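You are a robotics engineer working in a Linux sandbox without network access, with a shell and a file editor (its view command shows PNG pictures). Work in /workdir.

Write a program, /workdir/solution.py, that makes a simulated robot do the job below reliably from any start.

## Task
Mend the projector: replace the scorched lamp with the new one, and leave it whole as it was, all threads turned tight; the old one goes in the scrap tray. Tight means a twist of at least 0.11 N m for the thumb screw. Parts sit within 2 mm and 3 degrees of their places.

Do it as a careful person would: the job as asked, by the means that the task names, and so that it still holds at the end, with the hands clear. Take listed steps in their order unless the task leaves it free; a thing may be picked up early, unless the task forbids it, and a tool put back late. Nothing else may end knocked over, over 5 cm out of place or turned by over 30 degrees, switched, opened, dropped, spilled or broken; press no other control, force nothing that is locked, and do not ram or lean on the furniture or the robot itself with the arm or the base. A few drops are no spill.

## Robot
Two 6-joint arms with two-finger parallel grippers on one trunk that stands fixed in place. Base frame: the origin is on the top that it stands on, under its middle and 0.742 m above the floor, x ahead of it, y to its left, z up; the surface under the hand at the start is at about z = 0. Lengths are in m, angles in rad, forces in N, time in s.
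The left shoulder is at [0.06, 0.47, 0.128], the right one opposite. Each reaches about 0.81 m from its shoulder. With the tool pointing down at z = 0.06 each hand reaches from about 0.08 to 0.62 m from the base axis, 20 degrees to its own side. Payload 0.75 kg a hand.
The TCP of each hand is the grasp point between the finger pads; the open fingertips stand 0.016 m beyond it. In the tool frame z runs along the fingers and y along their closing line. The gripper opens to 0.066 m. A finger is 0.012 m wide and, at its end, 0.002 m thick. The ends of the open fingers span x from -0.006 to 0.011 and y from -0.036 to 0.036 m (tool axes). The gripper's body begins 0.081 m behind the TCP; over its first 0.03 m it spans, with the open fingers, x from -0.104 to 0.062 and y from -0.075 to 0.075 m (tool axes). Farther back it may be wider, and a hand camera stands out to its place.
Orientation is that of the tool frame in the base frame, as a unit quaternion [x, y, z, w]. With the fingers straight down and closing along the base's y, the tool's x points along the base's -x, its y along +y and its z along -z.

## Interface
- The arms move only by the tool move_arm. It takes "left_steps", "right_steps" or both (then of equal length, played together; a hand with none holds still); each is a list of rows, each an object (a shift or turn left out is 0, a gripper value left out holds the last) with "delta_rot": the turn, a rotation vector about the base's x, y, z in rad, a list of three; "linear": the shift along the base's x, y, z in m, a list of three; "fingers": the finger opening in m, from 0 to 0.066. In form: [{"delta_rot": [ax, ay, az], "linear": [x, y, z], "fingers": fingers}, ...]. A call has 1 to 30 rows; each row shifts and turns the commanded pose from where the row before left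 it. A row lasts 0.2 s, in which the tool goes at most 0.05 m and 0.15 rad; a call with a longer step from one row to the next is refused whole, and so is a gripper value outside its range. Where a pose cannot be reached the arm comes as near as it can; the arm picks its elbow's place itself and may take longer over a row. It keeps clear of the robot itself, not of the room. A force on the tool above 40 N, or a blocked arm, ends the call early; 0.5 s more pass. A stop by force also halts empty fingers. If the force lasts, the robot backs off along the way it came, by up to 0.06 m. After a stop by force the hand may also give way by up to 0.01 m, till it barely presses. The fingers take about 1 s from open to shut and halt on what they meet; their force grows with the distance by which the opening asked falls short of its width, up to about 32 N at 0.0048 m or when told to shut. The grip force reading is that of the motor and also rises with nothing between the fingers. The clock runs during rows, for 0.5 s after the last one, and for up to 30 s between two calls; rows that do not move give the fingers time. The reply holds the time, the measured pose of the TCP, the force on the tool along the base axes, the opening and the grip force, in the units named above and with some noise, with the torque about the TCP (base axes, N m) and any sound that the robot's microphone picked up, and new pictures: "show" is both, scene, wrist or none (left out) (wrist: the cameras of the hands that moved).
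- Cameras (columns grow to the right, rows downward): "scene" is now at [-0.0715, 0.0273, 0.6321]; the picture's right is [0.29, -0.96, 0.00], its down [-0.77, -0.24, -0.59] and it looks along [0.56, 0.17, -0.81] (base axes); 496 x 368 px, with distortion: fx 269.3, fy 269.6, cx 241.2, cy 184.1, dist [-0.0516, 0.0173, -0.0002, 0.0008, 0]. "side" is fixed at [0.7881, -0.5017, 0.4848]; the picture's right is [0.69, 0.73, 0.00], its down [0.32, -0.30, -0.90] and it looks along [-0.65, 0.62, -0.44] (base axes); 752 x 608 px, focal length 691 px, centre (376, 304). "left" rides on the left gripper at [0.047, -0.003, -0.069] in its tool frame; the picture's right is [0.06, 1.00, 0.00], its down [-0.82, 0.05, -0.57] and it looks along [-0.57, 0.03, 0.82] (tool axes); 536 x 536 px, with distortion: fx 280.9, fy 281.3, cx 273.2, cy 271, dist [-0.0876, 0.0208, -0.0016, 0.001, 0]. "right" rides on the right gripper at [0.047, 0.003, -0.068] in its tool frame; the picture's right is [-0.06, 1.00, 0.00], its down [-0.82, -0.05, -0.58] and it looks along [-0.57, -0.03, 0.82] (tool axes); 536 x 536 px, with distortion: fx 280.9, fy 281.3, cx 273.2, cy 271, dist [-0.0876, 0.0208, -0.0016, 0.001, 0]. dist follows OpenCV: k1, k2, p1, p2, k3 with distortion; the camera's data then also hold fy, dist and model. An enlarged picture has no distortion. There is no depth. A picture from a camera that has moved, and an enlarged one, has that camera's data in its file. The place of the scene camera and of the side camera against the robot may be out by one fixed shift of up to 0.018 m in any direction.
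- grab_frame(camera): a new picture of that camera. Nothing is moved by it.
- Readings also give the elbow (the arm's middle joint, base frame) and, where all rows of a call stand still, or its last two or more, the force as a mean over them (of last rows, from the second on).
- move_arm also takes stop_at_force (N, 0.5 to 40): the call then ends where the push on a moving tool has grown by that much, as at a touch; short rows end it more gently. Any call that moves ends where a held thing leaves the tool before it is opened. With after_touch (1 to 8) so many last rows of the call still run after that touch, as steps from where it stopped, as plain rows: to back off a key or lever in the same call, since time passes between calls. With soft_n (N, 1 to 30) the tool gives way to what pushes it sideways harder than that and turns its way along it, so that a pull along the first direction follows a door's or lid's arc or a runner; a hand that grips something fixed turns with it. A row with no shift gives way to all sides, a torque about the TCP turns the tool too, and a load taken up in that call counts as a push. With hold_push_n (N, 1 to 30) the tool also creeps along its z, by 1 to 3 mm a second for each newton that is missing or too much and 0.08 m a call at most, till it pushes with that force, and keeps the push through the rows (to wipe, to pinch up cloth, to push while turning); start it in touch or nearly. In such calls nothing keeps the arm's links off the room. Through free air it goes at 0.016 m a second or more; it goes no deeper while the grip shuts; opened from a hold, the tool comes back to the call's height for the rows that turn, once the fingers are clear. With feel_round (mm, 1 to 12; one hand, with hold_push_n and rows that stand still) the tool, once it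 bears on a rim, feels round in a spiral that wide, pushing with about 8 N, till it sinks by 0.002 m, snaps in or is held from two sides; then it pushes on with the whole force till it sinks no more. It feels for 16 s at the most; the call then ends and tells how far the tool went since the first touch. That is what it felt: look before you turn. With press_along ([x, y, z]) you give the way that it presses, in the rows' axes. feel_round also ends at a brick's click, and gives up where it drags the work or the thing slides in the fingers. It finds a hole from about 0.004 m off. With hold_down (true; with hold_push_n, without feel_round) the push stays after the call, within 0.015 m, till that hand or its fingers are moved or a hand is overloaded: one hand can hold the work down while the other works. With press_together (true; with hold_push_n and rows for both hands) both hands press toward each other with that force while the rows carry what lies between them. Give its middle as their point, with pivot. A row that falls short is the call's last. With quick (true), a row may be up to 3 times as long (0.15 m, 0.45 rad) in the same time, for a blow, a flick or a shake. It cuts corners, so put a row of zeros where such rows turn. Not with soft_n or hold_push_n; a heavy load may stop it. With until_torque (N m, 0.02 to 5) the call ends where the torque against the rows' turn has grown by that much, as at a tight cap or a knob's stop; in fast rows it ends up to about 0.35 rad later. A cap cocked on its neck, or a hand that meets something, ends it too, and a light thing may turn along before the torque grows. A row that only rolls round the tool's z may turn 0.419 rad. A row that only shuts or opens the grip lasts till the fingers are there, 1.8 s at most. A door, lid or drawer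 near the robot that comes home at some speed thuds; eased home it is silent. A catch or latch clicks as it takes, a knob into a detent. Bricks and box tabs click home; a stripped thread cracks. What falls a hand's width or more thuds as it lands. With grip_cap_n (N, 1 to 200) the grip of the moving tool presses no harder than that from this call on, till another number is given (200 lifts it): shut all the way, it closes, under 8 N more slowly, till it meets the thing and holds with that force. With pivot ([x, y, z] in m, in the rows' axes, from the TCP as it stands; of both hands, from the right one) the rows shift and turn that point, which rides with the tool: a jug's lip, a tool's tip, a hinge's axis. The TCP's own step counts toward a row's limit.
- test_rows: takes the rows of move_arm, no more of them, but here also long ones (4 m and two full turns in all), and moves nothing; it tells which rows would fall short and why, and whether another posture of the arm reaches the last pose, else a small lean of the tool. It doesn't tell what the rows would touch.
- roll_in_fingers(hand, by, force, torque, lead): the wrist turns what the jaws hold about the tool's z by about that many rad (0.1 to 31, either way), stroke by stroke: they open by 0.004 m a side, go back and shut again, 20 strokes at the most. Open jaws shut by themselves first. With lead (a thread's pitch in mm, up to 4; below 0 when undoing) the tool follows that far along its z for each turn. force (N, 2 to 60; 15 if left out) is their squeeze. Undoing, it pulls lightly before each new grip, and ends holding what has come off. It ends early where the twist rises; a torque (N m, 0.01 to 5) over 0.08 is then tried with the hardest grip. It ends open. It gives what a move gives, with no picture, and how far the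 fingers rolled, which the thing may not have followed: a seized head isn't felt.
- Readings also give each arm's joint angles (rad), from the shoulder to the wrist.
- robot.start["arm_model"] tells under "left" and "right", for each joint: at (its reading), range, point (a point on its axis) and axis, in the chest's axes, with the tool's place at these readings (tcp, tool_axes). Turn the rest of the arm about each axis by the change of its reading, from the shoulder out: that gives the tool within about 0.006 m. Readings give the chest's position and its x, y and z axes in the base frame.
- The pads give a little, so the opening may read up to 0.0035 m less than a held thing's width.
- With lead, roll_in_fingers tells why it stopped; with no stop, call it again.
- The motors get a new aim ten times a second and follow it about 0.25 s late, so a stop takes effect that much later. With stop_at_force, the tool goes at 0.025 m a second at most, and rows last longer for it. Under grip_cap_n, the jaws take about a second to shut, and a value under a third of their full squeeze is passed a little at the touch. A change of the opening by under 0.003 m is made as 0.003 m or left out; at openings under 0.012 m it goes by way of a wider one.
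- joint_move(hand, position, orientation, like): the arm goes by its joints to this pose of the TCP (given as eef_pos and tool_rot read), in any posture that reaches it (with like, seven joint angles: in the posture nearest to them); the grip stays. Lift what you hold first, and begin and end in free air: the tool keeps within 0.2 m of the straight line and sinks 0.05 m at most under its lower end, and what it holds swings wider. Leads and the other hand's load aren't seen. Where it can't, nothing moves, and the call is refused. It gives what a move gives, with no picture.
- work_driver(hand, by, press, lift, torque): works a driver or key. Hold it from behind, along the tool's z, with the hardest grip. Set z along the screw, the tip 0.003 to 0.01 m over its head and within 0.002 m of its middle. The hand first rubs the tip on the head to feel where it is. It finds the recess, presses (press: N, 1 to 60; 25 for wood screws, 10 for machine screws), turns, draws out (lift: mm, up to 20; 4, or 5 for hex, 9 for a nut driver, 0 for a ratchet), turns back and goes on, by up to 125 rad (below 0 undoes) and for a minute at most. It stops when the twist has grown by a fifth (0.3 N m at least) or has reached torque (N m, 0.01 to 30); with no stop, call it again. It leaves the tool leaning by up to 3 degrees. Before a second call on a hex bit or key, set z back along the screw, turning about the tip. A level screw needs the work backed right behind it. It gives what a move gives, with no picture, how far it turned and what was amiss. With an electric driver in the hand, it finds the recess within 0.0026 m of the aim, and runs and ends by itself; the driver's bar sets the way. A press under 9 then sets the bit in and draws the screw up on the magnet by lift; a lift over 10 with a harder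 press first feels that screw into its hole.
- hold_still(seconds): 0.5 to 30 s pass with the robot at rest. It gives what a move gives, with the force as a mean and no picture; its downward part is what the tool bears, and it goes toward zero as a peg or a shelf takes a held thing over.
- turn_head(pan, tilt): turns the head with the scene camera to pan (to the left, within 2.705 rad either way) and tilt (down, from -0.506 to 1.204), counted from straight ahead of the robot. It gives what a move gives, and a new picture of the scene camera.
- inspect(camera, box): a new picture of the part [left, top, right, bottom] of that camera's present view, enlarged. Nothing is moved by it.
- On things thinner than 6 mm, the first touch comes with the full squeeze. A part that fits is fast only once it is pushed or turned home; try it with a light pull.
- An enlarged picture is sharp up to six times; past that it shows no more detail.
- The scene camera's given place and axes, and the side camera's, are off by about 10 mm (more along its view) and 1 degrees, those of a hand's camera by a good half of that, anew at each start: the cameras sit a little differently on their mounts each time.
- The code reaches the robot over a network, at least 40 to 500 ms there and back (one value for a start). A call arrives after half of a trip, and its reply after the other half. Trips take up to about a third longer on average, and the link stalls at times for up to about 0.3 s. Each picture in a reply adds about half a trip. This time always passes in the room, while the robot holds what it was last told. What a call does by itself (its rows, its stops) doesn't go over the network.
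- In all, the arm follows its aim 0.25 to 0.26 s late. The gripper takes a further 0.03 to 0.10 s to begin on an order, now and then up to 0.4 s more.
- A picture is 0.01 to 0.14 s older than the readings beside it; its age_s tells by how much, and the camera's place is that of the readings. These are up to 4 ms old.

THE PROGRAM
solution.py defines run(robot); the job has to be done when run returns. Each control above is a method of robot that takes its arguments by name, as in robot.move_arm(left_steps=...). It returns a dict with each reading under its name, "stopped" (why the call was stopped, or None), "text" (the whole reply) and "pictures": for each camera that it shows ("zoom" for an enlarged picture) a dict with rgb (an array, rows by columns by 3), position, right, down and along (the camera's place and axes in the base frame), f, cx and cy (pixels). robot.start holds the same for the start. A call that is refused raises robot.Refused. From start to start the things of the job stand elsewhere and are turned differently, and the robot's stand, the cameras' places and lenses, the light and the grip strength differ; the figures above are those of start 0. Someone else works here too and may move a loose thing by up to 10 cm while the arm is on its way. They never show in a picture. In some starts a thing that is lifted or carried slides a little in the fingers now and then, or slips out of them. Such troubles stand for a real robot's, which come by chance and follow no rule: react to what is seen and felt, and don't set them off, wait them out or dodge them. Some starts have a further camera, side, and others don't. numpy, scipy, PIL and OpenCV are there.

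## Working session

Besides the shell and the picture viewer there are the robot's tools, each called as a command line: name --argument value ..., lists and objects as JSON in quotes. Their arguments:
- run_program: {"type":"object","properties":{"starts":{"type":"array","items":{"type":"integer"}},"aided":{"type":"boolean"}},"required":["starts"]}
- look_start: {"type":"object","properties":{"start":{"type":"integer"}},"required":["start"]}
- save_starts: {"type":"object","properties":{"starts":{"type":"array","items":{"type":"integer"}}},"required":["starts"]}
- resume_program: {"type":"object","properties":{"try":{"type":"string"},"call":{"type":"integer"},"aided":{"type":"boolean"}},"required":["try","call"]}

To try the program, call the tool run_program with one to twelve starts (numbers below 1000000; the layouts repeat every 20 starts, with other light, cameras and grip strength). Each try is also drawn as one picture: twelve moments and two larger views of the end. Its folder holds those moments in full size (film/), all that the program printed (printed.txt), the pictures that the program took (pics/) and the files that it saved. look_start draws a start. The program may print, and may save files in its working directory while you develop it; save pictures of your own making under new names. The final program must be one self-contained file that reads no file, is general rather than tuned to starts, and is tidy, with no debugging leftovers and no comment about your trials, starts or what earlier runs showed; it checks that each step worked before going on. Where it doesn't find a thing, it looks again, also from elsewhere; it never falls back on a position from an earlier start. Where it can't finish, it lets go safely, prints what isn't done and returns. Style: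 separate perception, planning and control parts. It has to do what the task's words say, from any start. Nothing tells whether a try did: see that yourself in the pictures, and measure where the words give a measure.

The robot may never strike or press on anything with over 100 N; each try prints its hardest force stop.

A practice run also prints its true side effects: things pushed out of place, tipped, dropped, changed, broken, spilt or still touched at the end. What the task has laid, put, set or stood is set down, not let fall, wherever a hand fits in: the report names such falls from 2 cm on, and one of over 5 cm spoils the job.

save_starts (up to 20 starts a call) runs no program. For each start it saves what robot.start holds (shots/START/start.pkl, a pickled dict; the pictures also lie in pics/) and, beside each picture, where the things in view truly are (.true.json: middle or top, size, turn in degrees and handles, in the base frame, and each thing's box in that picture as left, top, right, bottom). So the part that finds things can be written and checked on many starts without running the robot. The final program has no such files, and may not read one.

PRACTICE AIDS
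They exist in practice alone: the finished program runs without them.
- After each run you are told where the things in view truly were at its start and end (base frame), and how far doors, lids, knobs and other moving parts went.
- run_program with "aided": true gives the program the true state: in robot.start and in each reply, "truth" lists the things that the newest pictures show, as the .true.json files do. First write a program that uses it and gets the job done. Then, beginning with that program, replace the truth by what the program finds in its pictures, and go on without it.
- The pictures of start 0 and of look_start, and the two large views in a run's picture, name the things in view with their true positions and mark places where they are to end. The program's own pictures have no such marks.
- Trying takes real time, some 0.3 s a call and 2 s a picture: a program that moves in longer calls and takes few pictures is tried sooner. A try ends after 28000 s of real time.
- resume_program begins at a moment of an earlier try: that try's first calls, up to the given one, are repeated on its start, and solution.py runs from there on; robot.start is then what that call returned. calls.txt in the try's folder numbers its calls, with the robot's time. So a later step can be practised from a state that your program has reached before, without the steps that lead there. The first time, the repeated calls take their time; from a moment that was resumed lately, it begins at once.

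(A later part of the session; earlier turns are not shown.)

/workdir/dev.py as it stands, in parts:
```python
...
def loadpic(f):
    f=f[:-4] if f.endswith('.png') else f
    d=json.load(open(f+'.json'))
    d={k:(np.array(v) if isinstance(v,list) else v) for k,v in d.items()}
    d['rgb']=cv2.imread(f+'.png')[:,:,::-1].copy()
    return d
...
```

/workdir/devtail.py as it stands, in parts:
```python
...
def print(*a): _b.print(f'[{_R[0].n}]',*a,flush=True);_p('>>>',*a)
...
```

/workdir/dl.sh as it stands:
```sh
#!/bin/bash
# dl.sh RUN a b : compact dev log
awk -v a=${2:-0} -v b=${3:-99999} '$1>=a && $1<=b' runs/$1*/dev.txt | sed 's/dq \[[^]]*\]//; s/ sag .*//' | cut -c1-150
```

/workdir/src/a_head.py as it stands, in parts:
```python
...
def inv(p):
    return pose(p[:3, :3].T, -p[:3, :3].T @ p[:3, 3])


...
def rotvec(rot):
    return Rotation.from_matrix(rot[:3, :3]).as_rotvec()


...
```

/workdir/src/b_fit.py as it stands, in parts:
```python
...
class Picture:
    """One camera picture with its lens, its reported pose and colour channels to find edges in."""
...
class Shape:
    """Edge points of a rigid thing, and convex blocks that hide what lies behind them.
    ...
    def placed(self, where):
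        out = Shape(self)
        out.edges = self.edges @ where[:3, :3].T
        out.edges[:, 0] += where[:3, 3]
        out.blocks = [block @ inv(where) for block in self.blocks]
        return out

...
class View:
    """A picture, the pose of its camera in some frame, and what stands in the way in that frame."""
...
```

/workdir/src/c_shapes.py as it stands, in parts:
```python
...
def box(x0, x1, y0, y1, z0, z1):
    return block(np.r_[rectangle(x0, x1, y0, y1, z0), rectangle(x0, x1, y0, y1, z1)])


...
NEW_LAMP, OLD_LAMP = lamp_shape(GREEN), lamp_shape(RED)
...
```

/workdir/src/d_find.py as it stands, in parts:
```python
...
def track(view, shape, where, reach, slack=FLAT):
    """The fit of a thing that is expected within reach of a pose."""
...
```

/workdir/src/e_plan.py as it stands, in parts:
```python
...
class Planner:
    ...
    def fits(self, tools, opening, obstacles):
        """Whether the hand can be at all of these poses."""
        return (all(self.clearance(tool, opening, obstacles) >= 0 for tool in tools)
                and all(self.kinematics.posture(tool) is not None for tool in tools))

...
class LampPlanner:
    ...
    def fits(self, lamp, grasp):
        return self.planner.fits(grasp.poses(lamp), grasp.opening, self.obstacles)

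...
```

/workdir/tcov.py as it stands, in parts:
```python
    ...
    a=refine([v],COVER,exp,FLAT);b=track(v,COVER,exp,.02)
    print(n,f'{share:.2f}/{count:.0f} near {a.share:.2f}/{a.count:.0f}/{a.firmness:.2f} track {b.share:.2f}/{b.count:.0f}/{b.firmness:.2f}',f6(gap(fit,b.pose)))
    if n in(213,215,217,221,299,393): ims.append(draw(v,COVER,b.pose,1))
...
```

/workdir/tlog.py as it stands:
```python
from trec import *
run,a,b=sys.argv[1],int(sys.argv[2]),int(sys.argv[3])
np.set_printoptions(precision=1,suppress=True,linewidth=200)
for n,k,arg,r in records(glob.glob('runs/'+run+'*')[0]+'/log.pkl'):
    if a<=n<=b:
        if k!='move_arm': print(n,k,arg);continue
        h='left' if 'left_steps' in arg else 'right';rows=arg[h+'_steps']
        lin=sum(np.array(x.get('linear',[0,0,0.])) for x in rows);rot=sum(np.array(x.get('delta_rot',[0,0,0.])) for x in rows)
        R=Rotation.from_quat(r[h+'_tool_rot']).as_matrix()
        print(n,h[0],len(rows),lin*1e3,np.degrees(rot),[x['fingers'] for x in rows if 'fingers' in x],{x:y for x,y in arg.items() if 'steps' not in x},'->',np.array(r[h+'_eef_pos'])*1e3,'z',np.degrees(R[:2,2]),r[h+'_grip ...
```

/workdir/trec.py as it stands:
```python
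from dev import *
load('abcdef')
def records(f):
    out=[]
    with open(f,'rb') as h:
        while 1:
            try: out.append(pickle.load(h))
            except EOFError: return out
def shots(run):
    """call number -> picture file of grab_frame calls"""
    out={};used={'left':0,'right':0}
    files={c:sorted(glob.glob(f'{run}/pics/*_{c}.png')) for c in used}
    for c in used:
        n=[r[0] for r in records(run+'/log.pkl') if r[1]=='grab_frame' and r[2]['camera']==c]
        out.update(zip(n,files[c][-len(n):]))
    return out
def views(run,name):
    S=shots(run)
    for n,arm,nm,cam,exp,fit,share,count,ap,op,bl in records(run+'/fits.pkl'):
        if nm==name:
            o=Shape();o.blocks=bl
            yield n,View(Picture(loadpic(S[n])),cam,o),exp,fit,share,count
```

```bash
cd /workdir && python3 tlog.py 032_start45 262 276; python3 tlog.py 032_start45 308 317;  python3 tlog.py 032_start45 344 382; ./dl.sh 032_start45 350 450
```

```text
262 l 28 [ -88.4 -381.8  119.7] [  0.   -1.3 -90. ] [] {} -> [223.2 -54.4 193.2] z [  1.2 -16. ] 0.0113 [-4.1, 12.2, -5.1]  
263 grab_frame {'camera': 'left'}
264 l 3 [-1.9  3.1 13. ] [-2.9  0.8 -0.7] [] {} -> [221.1 -56.7 193.2] z [ -0.3 -17.5] 0.0113 [5.4, -15.5, 2.2]  
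265 grab_frame {'camera': 'left'}
266 l 2 [-2.9 -0.9  3. ] [ 1.7 -0.2 -0.2] [] {} -> [218.2 -54.1 203.2] z [  0.1 -16.7] 0.0113 [-2.9, 7.9, -6.3]  
267 l 3 [ 2.2  0.6 -8.8] [ 0.2  0.4 -0.2] [] {} -> [218.2 -55.3 199.8] z [ -0.3 -17.1] 0.0113 [2.3, -6.3, 1.8]  
268 grab_frame {'camera': 'left'}
269 l 5 [  1.8   0.5 -16.1] [ 0.5 -0.4  0.2] [] {} -> [219.6 -55.  180.7] z [ -0.1 -16.6] 0.0113 [2.9, -8.1, 2.3]  
270 grab_frame {'camera': 'left'}
271 l 8 [ -3.8  -1.2 -27.8] [-0.3  0.3 -0. ] [] {} -> [218.6 -54.2 153.4] z [ -0.1 -16.5] 0.0113 [2.1, -7.4, 1.5]  
272 grab_frame {'camera': 'left'}
273 l 10 [  0.4  -1.1 -35.6] [-0.1 -0.1  0. ] [] {} -> [218.4 -54.4 125.2] z [  0.  -17.1] 0.0113 [1.1, -1.6, 1.9]  
274 l 30 [ 86.6 386.7   4.1] [ 2.  -1.4  1. ] [] {} -> [303.2 331.5 134.1] z [  1.7 -15.8] 0.0113 [0.4, 1.1, 2.3]  
275 l 3 [ -0.2   0.5 -26.1] [ 0.1 -0.   0. ] [] {} -> [302. 332. 107.] z [  1.6 -15.9] 0.0113 [1.1, -0.7, 1.9]  
276 grab_frame {'camera': 'left'}
308 l 3 [ 0.7 -1.3 -2. ] [1.3 0.3 0.5] [] {} -> [217.5 -55.8 202.9] z [ -0.3 -16.5] 0.0113 [-3.8, 10.5, -6.3]  
309 grab_frame {'camera': 'left'}
310 l 2 [ 4.1 -0.   1.4] [ 0.3 -0.1 -0.3] [] {} -> [219.3 -55.8 206.6] z [ -0.3 -16.5] 0.0113 [-3.8, 12.5, -6.4]  
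311 l 3 [ -3.2  -0.8 -11.9] [ 0.7  0.1 -0.4] [] {} -> [219.8 -56.6 200.9] z [ -0.3 -16.2] 0.0113 [0.1, -2.0, 2.0]  
312 grab_frame {'camera': 'left'}
313 l 6 [-2.2  1.4 -4.1] [-1.4 -0.   0.2] [] {} -> [219.3 -55.8 189.6] z [ -0.1 -16.7] 0.0113 [3.9, -7.2, 8.8]  
314 grab_frame {'camera': 'left'}
315 l 11 [ -0.   -0.7 -48.2] [1.6 0.6 0.3] [] {} -> [218.9 -55.6 146.6] z [ -0.4 -16. ] 0.0113 [2.2, -3.8, 1.9]  
316 l 30 [ 84.3 385.5 -43. ] [ 0.7 -1.6  1. ] [] {} -> [300.5 329.1 109.8] z [  0.8 -15.8] 0.0113 [0.9, -0.4, 1.7]  
317 l 1 [0. 0. 0.] [0. 0. 0.] [] {} -> [300.7 329.  109.6] z [  0.7 -15.9] 0.0113 [0.8, -0.2, 2.4]  
344 grab_frame {'camera': 'left'}
345 l 2 [ 1.4  2.1 10. ] [-3.5  0.1  0. ] [] {} -> [219.2 -56.5 200.2] z [ -0.3 -19.3] 0.0113 [5.2, -15.4, 2.6]  
346 l 2 [ 0.1  0.7 -2.3] [-0.2  0.2  0.1] [] {} -> [220.2 -56.4 197.2] z [ -0.6 -19.6] 0.0113 [4.8, -15.6, 2.0]  
347 grab_frame {'camera': 'left'}
348 l 5 [ -2.3   0.1 -14.7] [ 0.4 -0.7 -0.1] [] {} -> [219.5 -54.8 189. ] z [  0.1 -19.9] 0.0113 [4.4, -11.2, 4.2]  
349 l 3 [ 0.2 -0.8 16.6] [-0.3  0.1  0.4] [] {} -> [216.9 -54.6 204.4] z [  0.1 -19.8] 0.0113 [-2.0, 6.5, -6.9]  
350 grab_frame {'camera': 'left'}
351 l 3 [  4.3  -0.8 -22.1] [1.5 1.  0.1] [] {} -> [220.5 -55.  195.2] z [ -0.4 -19.6] 0.0113 [1.1, -2.0, 2.6]  
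352 grab_frame {'camera': 'left'}
353 l 2 [-3.2 -2.  11.7] [ 1.2 -0.7 -0.5] [] {} -> [217.4 -56.8 202.1] z [ -0.1 -18. ] 0.0113 [-3.5, 12.1, -6.2]  
354 l 3 [1.9 4.4 2.9] [-1.3 -0.1 -0.2] [] {} -> [219.8 -55.4 192.8] z [ -0.3 -18.2] 0.0113 [5.2, -14.7, 1.5]  
355 grab_frame {'camera': 'left'}
356 l 3 [-0.9  0.4  5.2] [-2.3  0.3  1. ] [] {} -> [218.7 -55.7 197.7] z [ -0.3 -20.2] 0.0113 [5.6, -14.8, 1.3]  
357 grab_frame {'camera': 'left'}
358 l 5 [  2.   -0.8 -26.8] [ 1.6 -0.2 -0.3] [] {} -> [219.7 -54.2 188.1] z [ -0.2 -20.3] 0.0113 [1.8, -1.4, 10.3]  
359 l 3 [ 0.3 -1.3 16.6] [-0.3  0.1  0.4] [] {} -> [219.7 -53.7 199.5] z [ -0.1 -20.1] 0.0113 [-4.3, 10.9, -6.6]  
360 grab_frame {'camera': 'left'}
361 l 2 [-3.8 -2.7 -1.9] [ 1.4 -0.2 -0.8] [] {} -> [217.6 -55.6 197.5] z [ -0.  -18.9] 0.0113 [-3.2, 11.5, -6.4]  
362 grab_frame {'camera': 'left'}
363 l 2 [0.9 0.  4.9] [ 1.2 -0.4 -0.9] [] {} -> [218.6 -55.3 202.5] z [  0.2 -17.8] 0.0113 [-3.9, 12.6, -6.2]  
364 l 3 [-1.5  0.5 -9.5] [0.3 0.9 0.8] [] {} -> [218.1 -56.3 197.8] z [ -0.1 -18. ] 0.0113 [2.1, -2.1, 1.3]  
365 grab_frame {'camera': 'left'}
366 l 2 [ 2.5 -0.8  3.8] [ 0.9 -0.2  0.2] [] {} -> [219.3 -56.  195.8] z [ -0.3 -16.7] 0.0113 [-0.8, 5.6, -2.8]  
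367 grab_frame {'camera': 'left'}
368 l 2 [ 0.7  3.2 14.6] [-3.7 -0.1  0.1] [] {} -> [219.9 -57.1 198.7] z [ -0.2 -18.9] 0.0113 [5.2, -15.4, 1.1]  
369 l 2 [-0.6  1.2 -1.1] [-0.3  0.1  0.1] [] {} -> [218.8 -56.  197.3] z [ -0.5 -19.3] 0.0113 [4.4, -14.7, 1.9]  
370 grab_frame {'camera': 'left'}
371 l 2 [-0.  -2.8 -7.5] [ 1.8 -0.2  0.1] [] {} -> [219.4 -54.2 198.9] z [ -0.3 -18.8] 0.0113 [-3.6, 8.8, -5.7]  
372 grab_frame {'camera': 'left'}
373 l 6 [ -0.2  -1.2 -21. ] [ 1.5 -0.3 -0.9] [] {} -> [219.3 -56.5 188.8] z [  0.3 -18.2] 0.0113 [-0.9, 3.5, 2.0]  
374 l 3 [ 0.3 -1.1 16.6] [-0.3  0.   0.4] [] {} -> [219.  -56.6 197.3] z [ -0.1 -17.8] 0.0113 [-4.4, 12.4, -6.4]  
375 grab_frame {'camera': 'left'}
376 l 2 [0.  0.2 0.3] [0.6 0.4 0.5] [] {} -> [218.9 -56.4 198.1] z [ -0.2 -17.2] 0.0113 [-4.5, 12.4, -6.8]  
377 grab_frame {'camera': 'left'}
378 l 5 [ -1.    0.5 -20. ] [ 0.4  0.3 -0.8] [] {} -> [219.5 -56.4 188.2] z [ -0.4 -17.7] 0.0113 [0.4, 2.3, 10.2]  
379 l 3 [ 0.3 -1.2 16.6] [-0.3  0.   0.4] [] {} -> [219.1 -57.4 194. ] z [ -0.5 -17.2] 0.0113 [-3.4, 12.3, -5.7]  
380 l 29 [ 80.8 389.4 -99. ] [ 2.1 -1.9  0.7] [] {} -> [299.1 331.1 105.6] z [  1.5 -16. ] 0.0113 [1.4, 0.1, 2.1]  
381 grab_frame {'camera': 'left'}
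382 l 3 [ 7.9 -7.2 -7.3] [-0.4 -0.1 -0.7] [] {} -> [302.8 325.   93.8] z [  0.7 -16.1] 0.0113 [-5.2, 3.1, -1.5]  
 350   562   spot l new lamp True 0.63/153 d [-0.  0. -0.1][ 0.4 0.1 -0.1]  
 352   563   spot l new lamp True 0.75/181 d [ 0. -0.1 0.2][-1.3 -0.  0.2]  
 352   563   spot l projector True 0.77/165 d [-0.4 0.6 -0.5][ 0.1 -0.3 -0.5]  
 355   566   spot l new lamp True 0.60/144 d [-0.  0.2 -0.2][ 2.1 -0.1 -0.1]  
 357   568   spot l new lamp True 0.61/147 d [-0. -0.1 -0.1][-0.5 0. -0.2]  
 357   568   aim 8 0.9
 360   571   spot l new lamp True 0.71/170 d [ 0. -0.1 0.2][-1.1 0.2 0.2]  
 360   571   spot l projector True 0.78/169 d [-0.1 0.6 -0.2][ 0.1 -0.2 -0.5]  
 362   572   spot l new lamp True 0.77/183 d [-0. -0.2 0. ][-1.1 0.  0.1]  
 362   572   spot l projector True 0.75/163 d [ 0.  0.4 -0.1][ 0. -0.1 -0. ]  
 365   575   spot l new lamp True 0.75/176 d [ 0. -0.1 0.1][-0.8 0.1 0.1]  
 367   576   spot l new lamp True 0.72/174 d [-0.  0.3 -0.2][ 2.2 -0.1 -0.2]  
 370   578   spot l new lamp True 0.70/170 d [-0. -0.1 0.1][-0.8 -0.1 0.1]  
 372   580   spot l new lamp True 0.72/170 d [ 0. -0.1 0. ][-0.8 0.  0.1]  
 372   580   aim 13 0.9
 375   583   spot l new lamp True 0.75/177 d [ 0. -0.1 0.1][-0.6 0.1 0.1]  
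 377   585   spot l new lamp True 0.76/180 d [ 0. -0. -0.][-0.1 0.1 0. ]  
 377   585   aim 3 0.7
 379   588 >>> put the new lamp in: the new lamp catches at the bay's rim
 380   595   travel l [0.303 0.329 0.101] miss [ 6.3  3.2 13.3] 7s
 381   595   spot l new lamp True 0.83/195 d [0. 0. 0.][-0.2 -0.1 0.2]  
 384   599   touch True [-1.2 0.4 2.7][-0.5 -0.  0.1]
 386   602 STEP 6 put the new lamp in
 387   606   travel l [0.301 0.33  0.179] miss [ 2.1  2.2 21.3] 4s
 388   606   spot l new lamp True 0.85/286 d [-0.1 -0.5 -2.8][ 0.6 -1.  0. ]  
 388   606  pick new lamp 0.012 lean 16 [300.6 330.1 55.8][ 0.1 -0.9 0.1]
 389   610   travel l [0.3   0.342 0.12 ] miss [ 2.   3.3 12.6] 4s
 390   610   spot l new lamp True 0.88/290 d [0.4 0.8 0.3][0.2 1. 0.1]  
 392   612   spot l new lamp True 0.85/263 d [-0.1 -0.1 -0.4][-0.1 0. -0.1]  
 394   614   spot l new lamp True 0.84/250 d [-0.1 -0.  0. ][ 0.1 0.1 -0. ]  
 398   618   closed 0.012 0.0113
 399   625   travel l [ 0.223 -0.053  0.203] miss [ 5.9 14.3 28. ] 7s
 400   625   spot l new lamp True 0.76/178 d [ 0.5 0.5 -0.1][ 0.3 -0.3 -0.3]  
 400   625   spot l projector True 0.76/162 d [ 0.6 1.3 -0.7][-0. -0.1 -0.5]  
 402   626   spot l new lamp True 0.71/170 d [ 0.  0.3 -0.1][ 2. -0.3 -0.1]  
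 405   629   spot l new lamp True 0.72/170 d [-0. -0.1 0. ][-0.4 -0. -0.1]  
 407   630   spot l new lamp True 0.77/181 d [ 0. -0.1 0.1][-1. -0.  0.2]  
 410   633   spot l new lamp True 0.75/175 d [ 0. -0.1 0.1][-0.7 0.2 0. ]  
 412   634   spot l new lamp True 0.75/178 d [-0.  0.3 -0.1][ 2.1 -0.2 -0.1]  
 415   637   spot l new lamp True 0.71/170 d [-0. -0.1 0.1][-0.8 -0. -0.1]  
 415   637   aim 16 1.1
 417   639   spot l new lamp True 0.76/177 d [ 0. -0.1 0.1][-1.3 0.2 0.2]  
 419   642   spot l new lamp True 0.83/162 d [0. 0. 0.][-0.2 -0. -0.1]  
 421   646   push -4.0 True moved [-0.3 0.4 -3.2][ 0.2 0. -0. ] F [2.5, -6.7, 2.6] 0.0113
 422   647   push -8.0 True moved [-0.  0.1 -2.2][ 0.3 0.1 -0.1] F [1.4, -4.9, 7.3] 0.0113
 423   648   push -12.0 True moved [ 0.  0. -0.2][ 0. -0.2 0. ] F [0.6, -1.2, 10.1] 0.0113
 424   650    ! move_arm {'heard': 'snap'}
 424   650   push -16.0 True moved [ 0.6 -0.5 -1. ][0.1 0.1 0.1] F [0.4, -0.6, 12.3] 0.0113
 428   654   spot l new lamp True 0.61/150 d [ 0.5 -0.9 0.2][-1.  0.6 0.4]  local [ 0.2 -0.1 -25.5][-0.6 0.6 0.3]
 428   654 STEP 7 put the cover back
 429   657   travel l [0.18  0.12  0.232] miss [ 1.6  4.3 20.3] 3s
 430   657   spot l cover True 0.97/382 d [-0.2 0.  0.2][0. 0. 0.]  local [-43.1 171.6  5.7][ 0.  0.4 -45.1]
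 430   657   spot screw 1 1.00/27 [ 0.4 -0.7 -0.3][0.7 0.1 0. ]
 430   657   spot screw -1 1.00/28 [ 0.6 -0.5 0.2][0.2 0.4 0. ]
 430   657  pick cover 0.012 lean 8 [179.1 119.4 111.8][ -0.1  0.3 -45.3]
 431   661   travel l [0.191 0.131 0.179] miss [0.3 0.3 4. ] 4s
 432   661   spot l cover True 0.90/266 d [ 0.4 0.4 -0.4][ 0.1 -0.4 -0. ]  local [-42.6 172.  5.3][ 0.3  0.1 -45.1]
 434   663   spot l cover True 0.90/249 d [-0.2 -0.1 0.1][ 0.1 -0.  0.1]  local [-42.9 172.  5.3][ 0.4  0. -45.1]
 436   664   spot l cover True 0.90/222 d [-0.3 -0.1 -0.2][0.1 0.1 0.1]  local [-43.2 171.9  5.2][ 0.4  0.1 -45. ]
 438   667   closed 0.012 0.0109
 439   669    ! move_arm {'stopped': 'stopped in row 5 (left hand): the held thing left the tool; the commanded pose is now the measured one'}
 439   669 >>> put the cover back: the cover slipped from the fingers
 442   674 STEP 7 put the cover back
 443   678   travel l [0.178 0.12  0.248] miss [ 2.3  1.8 19.7] 4s
 444   678   spot l cover True 0.97/376 d [ 0.3  1.1 -15.9][-0.4 0.3 -0.5]  local [-43.6 172.6  5.7][ 0.2  0.4 -45.5]
 444   678   spot screw 1 1.00/27 [-0.4 -0.8 -0.5][ 0.6 -0.5 0. ]
 444   678   spot screw -1 1.00/30 [ 0. -0.4 -0.1][ 0.1 -0.  0. ]
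 444   678  pick cover 0.012 lean 8 [178.1 120.6 111.8][ 0.1  0.3 -45.6]
 445   682   travel l [0.19  0.132 0.179] miss [ 2.   3.  28.4] 5s
 446   682   spot l cover True 0.89/274 d [ 0.3 0.1 -0.9][ 0. -0.4 -0. ]  local [-43.4 172.7  4.8][ 0.3  0. -45.6]
 448   684   spot l cover True 0.91/247 d [0.1 0.3 0.3][-0.1 0.1 -0. ]  local [-43.2 173.  5.1][ 0.2  0.1 -45.6]
 450   686   spot l cover True 0.92/225 d [-0.6 -0.3 -0.1][ 0.1 -0. -0. ]  local [-43.8 172.7  5. ][ 0.2  0.1 -45.6]
```

```bash
cd /workdir && cat > t_foot.py <<'EOF'
from trec import *
np.set_printoptions(precision=1,suppress=True,linewidth=200)
for run in sys.argv[1:]:
    run=glob.glob('runs/'+run+'*')[0];print(run)
    S=shots(run);R=records(run+'/fits.pkl');proj=None;prev=None
    for n,arm,nm,cam,exp,fit,share,count,ap,op,bl in R:
        if nm=='projector': proj=fit
        if nm=='new lamp' and op<0.013:
            o=Shape();o.blocks=bl
            pic=Picture(loadpic(S[n]))
            m=Shape(o,box(-45,45,-60,60,-5,22).placed(proj))
            loc=inv(ap)@exp
            if prev is None or n-prev[0]>8: prev=(n,loc);ref=loc
            start=ap@prev[1]
            f=track(View(pic,cam,m),NEW_LAMP,start,0.015,np.repeat([.002,.02],3))
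            prev=(n,inv(ap)@f.pose)
            def rel(p):
                d=inv(ap@ref)@p;return np.r_[d[:3,3]*1e3,np.degrees(rotvec(d))]
            print(n,'h',round((inv(proj)@fit)[2,3]*1e3-56),'old',rel(fit),f'{share:.2f}/{count:.0f}','new',rel(f.pose),f'{f.share:.2f}/{f.count:.0f} {f.firmness:.2f}')
EOF
python3 t_foot.py 032_start45 032_start44 032_start26; python3 - <<'EOF'
import sys;sys.path.insert(0,'/workdir')
from trec import *
np.set_printoptions(precision=1,suppress=True,linewidth=200)
for n,k,a,r in records('/workdir/runs/032_start45/log.pkl'):
    if n==274: print(np.cumsum([x.get('linear',[0,0,0]) for x in a['left_steps']],0)[:12]*1e3)
EOF
```

```text
runs/032_start45
263 h 0 old [ 1.1  0.3 -4.7  1.6 -0.6 -0.3] 0.74/175 new [ 1.1  0.1 -4.7  0.2 -0.3  0.1] 0.88/166 0.57
265 h -1 old [ 1.1  0.1 -4.8  0.3 -0.4  0.1] 0.75/173 new [ 1.1  0.1 -4.7  0.3 -0.4  0.1] 0.89/168 0.62
268 h 6 old [ 1.1  0.1 -4.8  0.2 -0.4  0.1] 0.76/176 new [ 1.1  0.1 -4.8  0.3 -0.4  0.1] 0.89/171 0.53
270 h -13 old [ 1.1  0.1 -4.7  0.3 -0.4  0.1] 0.82/168 new [ 1.1  0.1 -4.7  0.2 -0.5  0.1] 0.88/160 0.51
272 h -40 old [ 1.1  0.1 -4.8  0.1 -0.6  0.1] 0.81/157 new [ 1.3  0.9 -4.4  0.3 -0.7  0.4] 1.00/31 1.00
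276 h -84 old [ 1.1  0.1 -4.8  0.  -0.4  0.1] 0.84/194 new [ 1.1  0.1 -4.8  0.  -0.4  0.2] 0.83/192 0.47
297 h 0 old [ 0.6 -0.2 -6.4  0.1 -0.5 -0.3] 0.77/182 new [ 0.6 -0.1 -6.4  0.1 -0.6 -0.3] 0.91/179 0.73
299 h -4 old [ 0.6  0.1 -6.6  2.6 -0.9 -0.6] 0.72/173 new [ 0.7 -0.2 -6.4  0.1 -0.7 -0.4] 0.89/173 0.72
302 h 5 old [ 0.6  0.  -6.6  1.7 -0.8 -0.5] 0.74/177 new [ 0.7 -0.2 -6.4  0.1 -0.7 -0.4] 0.89/176 0.59
304 h 9 old [ 0.7 -0.1 -6.5  0.7 -0.7 -0.4] 0.77/182 new [ 0.7 -0.2 -6.4  0.1 -0.6 -0.4] 0.89/179 0.58
307 h -1 old [ 0.7 -0.2 -6.4  0.  -0.6 -0.4] 0.76/178 new [ 0.7 -0.2 -6.4  0.1 -0.7 -0.4] 0.89/174 0.68
309 h 8 old [ 0.7 -0.2 -6.4 -0.1 -0.6 -0.3] 0.78/184 new [ 0.6 -0.2 -6.4  0.1 -0.7 -0.4] 0.89/178 0.60
312 h 7 old [ 0.7 -0.2 -6.4  0.  -0.6 -0.3] 0.75/178 new [ 0.7 -0.2 -6.4  0.1 -0.7 -0.4] 0.88/175 0.60
314 h -5 old [ 0.7 -0.2 -6.4  0.1 -0.6 -0.3] 0.76/180 new [ 0.7 -0.2 -6.4  0.1 -0.7 -0.3] 0.90/174 0.73
318 h -89 old [  0.7  -0.3 -12.9  -0.8  -0.5  -0.4] 0.86/212 new [  0.7  -0.3 -12.9  -0.8  -0.6  -0.4] 0.86/212 0.58
337 h 1 old [-0.7 -0.1 -3.1  0.2 -0.5 -0.3] 0.76/179 new [-0.7 -0.  -3.1  0.3 -0.5 -0.3] 0.88/173 0.64
339 h 1 old [-0.7 -0.1 -3.1  0.2 -0.5 -0.3] 0.75/178 new [-0.7 -0.1 -3.1  0.3 -0.5 -0.3] 0.89/174 0.65
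342 h 6 old [-0.7 -0.1 -3.1  0.2 -0.5 -0.3] 0.76/180 new [-0.7 -0.  -3.1  0.3 -0.6 -0.3] 0.87/173 0.56
344 h 8 old [-0.7  0.3 -3.2  2.9 -0.7 -0.6] 0.67/163 new [-0.7 -0.  -3.1  0.2 -0.6 -0.3] 0.87/173 0.51
347 h 4 old [-0.7  0.2 -3.2  2.6 -0.7 -0.6] 0.68/164 new [-0.7 -0.1 -3.1  0.3 -0.6 -0.3] 0.88/174 0.61
350 h 12 old [-0.7  0.2 -3.3  3.  -0.6 -0.7] 0.63/153 new [-0.7 -0.1 -3.1  0.3 -0.5 -0.3] 0.87/174 0.52
352 h 2 old [-0.7  0.1 -3.1  1.6 -0.7 -0.5] 0.75/181 new [-0.7 -0.1 -3.1  0.4 -0.5 -0.3] 0.89/174 0.65
355 h 0 old [-0.7  0.3 -3.3  3.7 -0.7 -0.6] 0.60/145 new [-0.7 -0.1 -3.1  0.3 -0.5 -0.3] 0.88/172 0.64
357 h 5 old [-0.7  0.3 -3.4  3.2 -0.7 -0.8] 0.61/148 new [-0.7 -0.1 -3.1  0.3 -0.5 -0.3] 0.88/174 0.60
360 h 7 old [-0.7  0.2 -3.2  2.1 -0.5 -0.6] 0.71/171 new [-0.7 -0.  -3.1  0.3 -0.4 -0.4] 0.88/174 0.55
362 h 5 old [-0.7  0.  -3.2  1.  -0.5 -0.5] 0.77/184 new [-0.7 -0.1 -3.1  0.3 -0.4 -0.4] 0.87/172 0.61
365 h 5 old [-0.7 -0.1 -3.1  0.2 -0.4 -0.4] 0.75/176 new [-0.7 -0.1 -3.1  0.3 -0.4 -0.4] 0.86/171 0.58
367 h 3 old [-0.7  0.2 -3.2  2.4 -0.5 -0.6] 0.72/174 new [-0.7 -0.1 -3.1  0.3 -0.4 -0.4] 0.88/173 0.66
370 h 5 old [-0.7  0.1 -3.2  1.7 -0.6 -0.5] 0.70/170 new [-0.7 -0.1 -3.1  0.3 -0.4 -0.4] 0.87/172 0.57
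372 h 7 old [-0.7  0.  -3.1  0.9 -0.5 -0.4] 0.72/170 new [-0.7 -0.1 -3.1  0.3 -0.4 -0.4] 0.87/172 0.58
375 h 5 old [-0.7 -0.  -3.1  0.3 -0.4 -0.4] 0.75/178 new [-0.7 -0.  -3.1  0.3 -0.4 -0.4] 0.87/173 0.53
377 h 5 old [-0.7 -0.1 -3.1  0.2 -0.4 -0.3] 0.76/180 new [-0.7 -0.  -3.1  0.3 -0.4 -0.4] 0.87/172 0.59
381 h -85 old [-0.6 -0.  -3.   0.  -0.4 -0.1] 0.83/196 new [-0.6 -0.  -3.   0.  -0.4 -0.1] 0.83/194 0.51
400 h 2 old [ 0.5  0.5 -0.2  0.3 -0.3 -0.3] 0.76/178 new [ 0.5  0.5 -0.1  0.3 -0.3 -0.3] 0.89/173 0.61
402 h 0 old [ 0.5  0.7 -0.3  2.3 -0.6 -0.3] 0.71/171 new [ 0.5  0.5 -0.1  0.2 -0.4 -0.2] 0.89/172 0.64
405 h 5 old [ 0.5  0.7 -0.2  1.9 -0.6 -0.4] 0.72/170 new [ 0.5  0.5 -0.1  0.2 -0.4 -0.2] 0.86/169 0.53
407 h 10 old [ 0.5  0.5 -0.2  0.8 -0.7 -0.3] 0.77/182 new [ 0.5  0.5 -0.1  0.2 -0.5 -0.2] 0.87/172 0.51
410 h 2 old [ 0.5  0.5 -0.1  0.1 -0.5 -0.2] 0.75/175 new [ 0.5  0.5 -0.1  0.2 -0.4 -0.3] 0.90/173 0.66
412 h 5 old [ 0.5  0.7 -0.3  2.2 -0.7 -0.4] 0.75/179 new [ 0.5  0.5 -0.1  0.1 -0.5 -0.2] 0.88/171 0.56
415 h 5 old [ 0.5  0.6 -0.2  1.5 -0.7 -0.4] 0.71/170 new [ 0.5  0.5 -0.1  0.2 -0.5 -0.2] 0.89/173 0.56
417 h -5 old [ 0.5  0.5 -0.1  0.2 -0.5 -0.2] 0.76/177 new [ 0.5  0.5 -0.1  0.1 -0.5 -0.2] 0.89/171 0.67
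419 h -40 old [ 0.5  0.5 -0.1  0.1 -0.5 -0.3] 0.83/163 new [ 0.6  1.2  0.2  0.1 -0.6 -0.1] 1.00/34 1.00
runs/032_start44
271 h 1 old [ 1.7  0.6  0.8 -0.3  0.7 -0.3] 0.81/185 new [ 1.8  0.6  0.8 -0.5  0.7 -0.3] 0.91/171 0.63
273 h -2 old [ 1.7  1.1  0.7  2.1  0.3 -0.8] 0.66/151 new [ 1.7  0.6  0.8 -0.6  0.6 -0.4] 0.84/158 0.42
276 h 6 old [ 1.8  0.6  0.7 -0.3  0.6 -0.3] 0.75/171 new [ 1.7  0.6  0.8 -0.5  0.7 -0.3] 0.87/165 0.45
278 h 10 old [ 1.7  0.8  0.7  1.  -0.1 -0.5] 0.70/159 new [ 1.7  0.6  0.8 -0.4  0.7 -0.4] 0.85/164 0.37
281 h 6 old [ 1.7  1.1  0.6  2.6  0.2 -0.9] 0.65/149 new [ 1.8  0.6  0.8 -0.4  0.6 -0.4] 0.86/163 0.44
283 h 6 old [ 1.7  0.7  0.8 -0.3  0.5 -0.4] 0.75/172 new [ 1.7  0.7  0.8 -0.3  0.6 -0.4] 0.87/165 0.51
286 h 1 old [ 1.7  1.   0.6  1.9  0.2 -0.7] 0.70/162 new [ 1.8  0.6  0.8 -0.6  0.5 -0.3] 0.87/164 0.45
288 h -12 old [ 1.8  0.6  0.8 -0.4  0.6 -0.4] 0.83/168 new [ 1.8  0.5  0.8 -1.   0.5 -0.3] 0.89/160 0.48
290 h -38 old [ 1.8  0.6  0.7 -0.7  0.5 -0.5] 0.83/160 new [ 2.   0.4  0.2 -0.7  0.4 -0.6] 1.00/25 1.00
runs/032_start26
250 h 8 old [-0.   0.3 -0.2  1.8 -0.4 -0.3] 0.77/191 new [-0.   0.1 -0.1  0.1 -0.2 -0.1] 0.87/180 0.35
252 h 1 old [-0.   0.1 -0.1  0.6 -0.4 -0.3] 0.73/181 new [-0.   0.1 -0.1  0.1 -0.2 -0.1] 0.88/179 0.45
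255 h 7 old [-0.   0.1 -0.1 -0.  -0.2 -0.1] 0.75/183 new [-0.   0.1 -0.1  0.  -0.2 -0.1] 0.88/182 0.38
258 h 4 old [-0.   0.1 -0.1  0.2 -0.3 -0.2] 0.75/185 new [-0.   0.1 -0.1  0.1 -0.2 -0.1] 0.87/180 0.37
260 h 6 old [-0.   0.  -0.1 -0.1 -0.1 -0.1] 0.77/184 new [-0.   0.1 -0.1  0.  -0.2 -0.1] 0.88/180 0.38
263 h 2 old [-0.1  0.4 -0.2  2.3 -0.4 -0.5] 0.71/173 new [-0.   0.1 -0.1  0.1 -0.2 -0.2] 0.89/181 0.41
265 h 5 old [-0.   0.1 -0.1  0.7 -0.5 -0.3] 0.74/183 new [-0.   0.1 -0.1  0.1 -0.2 -0.2] 0.88/180 0.37
268 h 7 old [-0.   0.1 -0.1  0.3 -0.4 -0.2] 0.75/185 new [-0.   0.1 -0.1  0.1 -0.3 -0.2] 0.87/180 0.38
271 h 3 old [-0.   0.1 -0.1  0.1 -0.2 -0.2] 0.74/182 new [-0.   0.1 -0.1  0.1 -0.2 -0.2] 0.88/180 0.41
273 h -14 old [-0.   0.2 -0.   0.2 -0.3 -0.2] 0.83/182 new [-0.  -0.  -0.  -0.5 -0.3 -0.1] 0.90/177 0.48
275 h -41 old [-0.   0.  -0.  -0.4 -0.3 -0.1] 0.85/173 new [ 0.1  0.9  0.2 -0.2 -0.4  0. ] 1.00/40 1.00
[[  1.3  -1.   30.9]
 [  1.2  -0.7  45.3]
 [  1.   -0.4  59.7]
 [  0.9  -0.1  74.2]
 [  1.3  -1.4  76.5]
 [  1.2  -1.4  90.9]
 [  1.2  -1.4  90.9]
 [ 19.9  19.6 102.3]
 [ 36.3  38.5 105.7]
 [ 51.3  58.1 108.7]
 [ 64.8  78.4 111.2]
 [ 79.5 104.3 113.7]]
```

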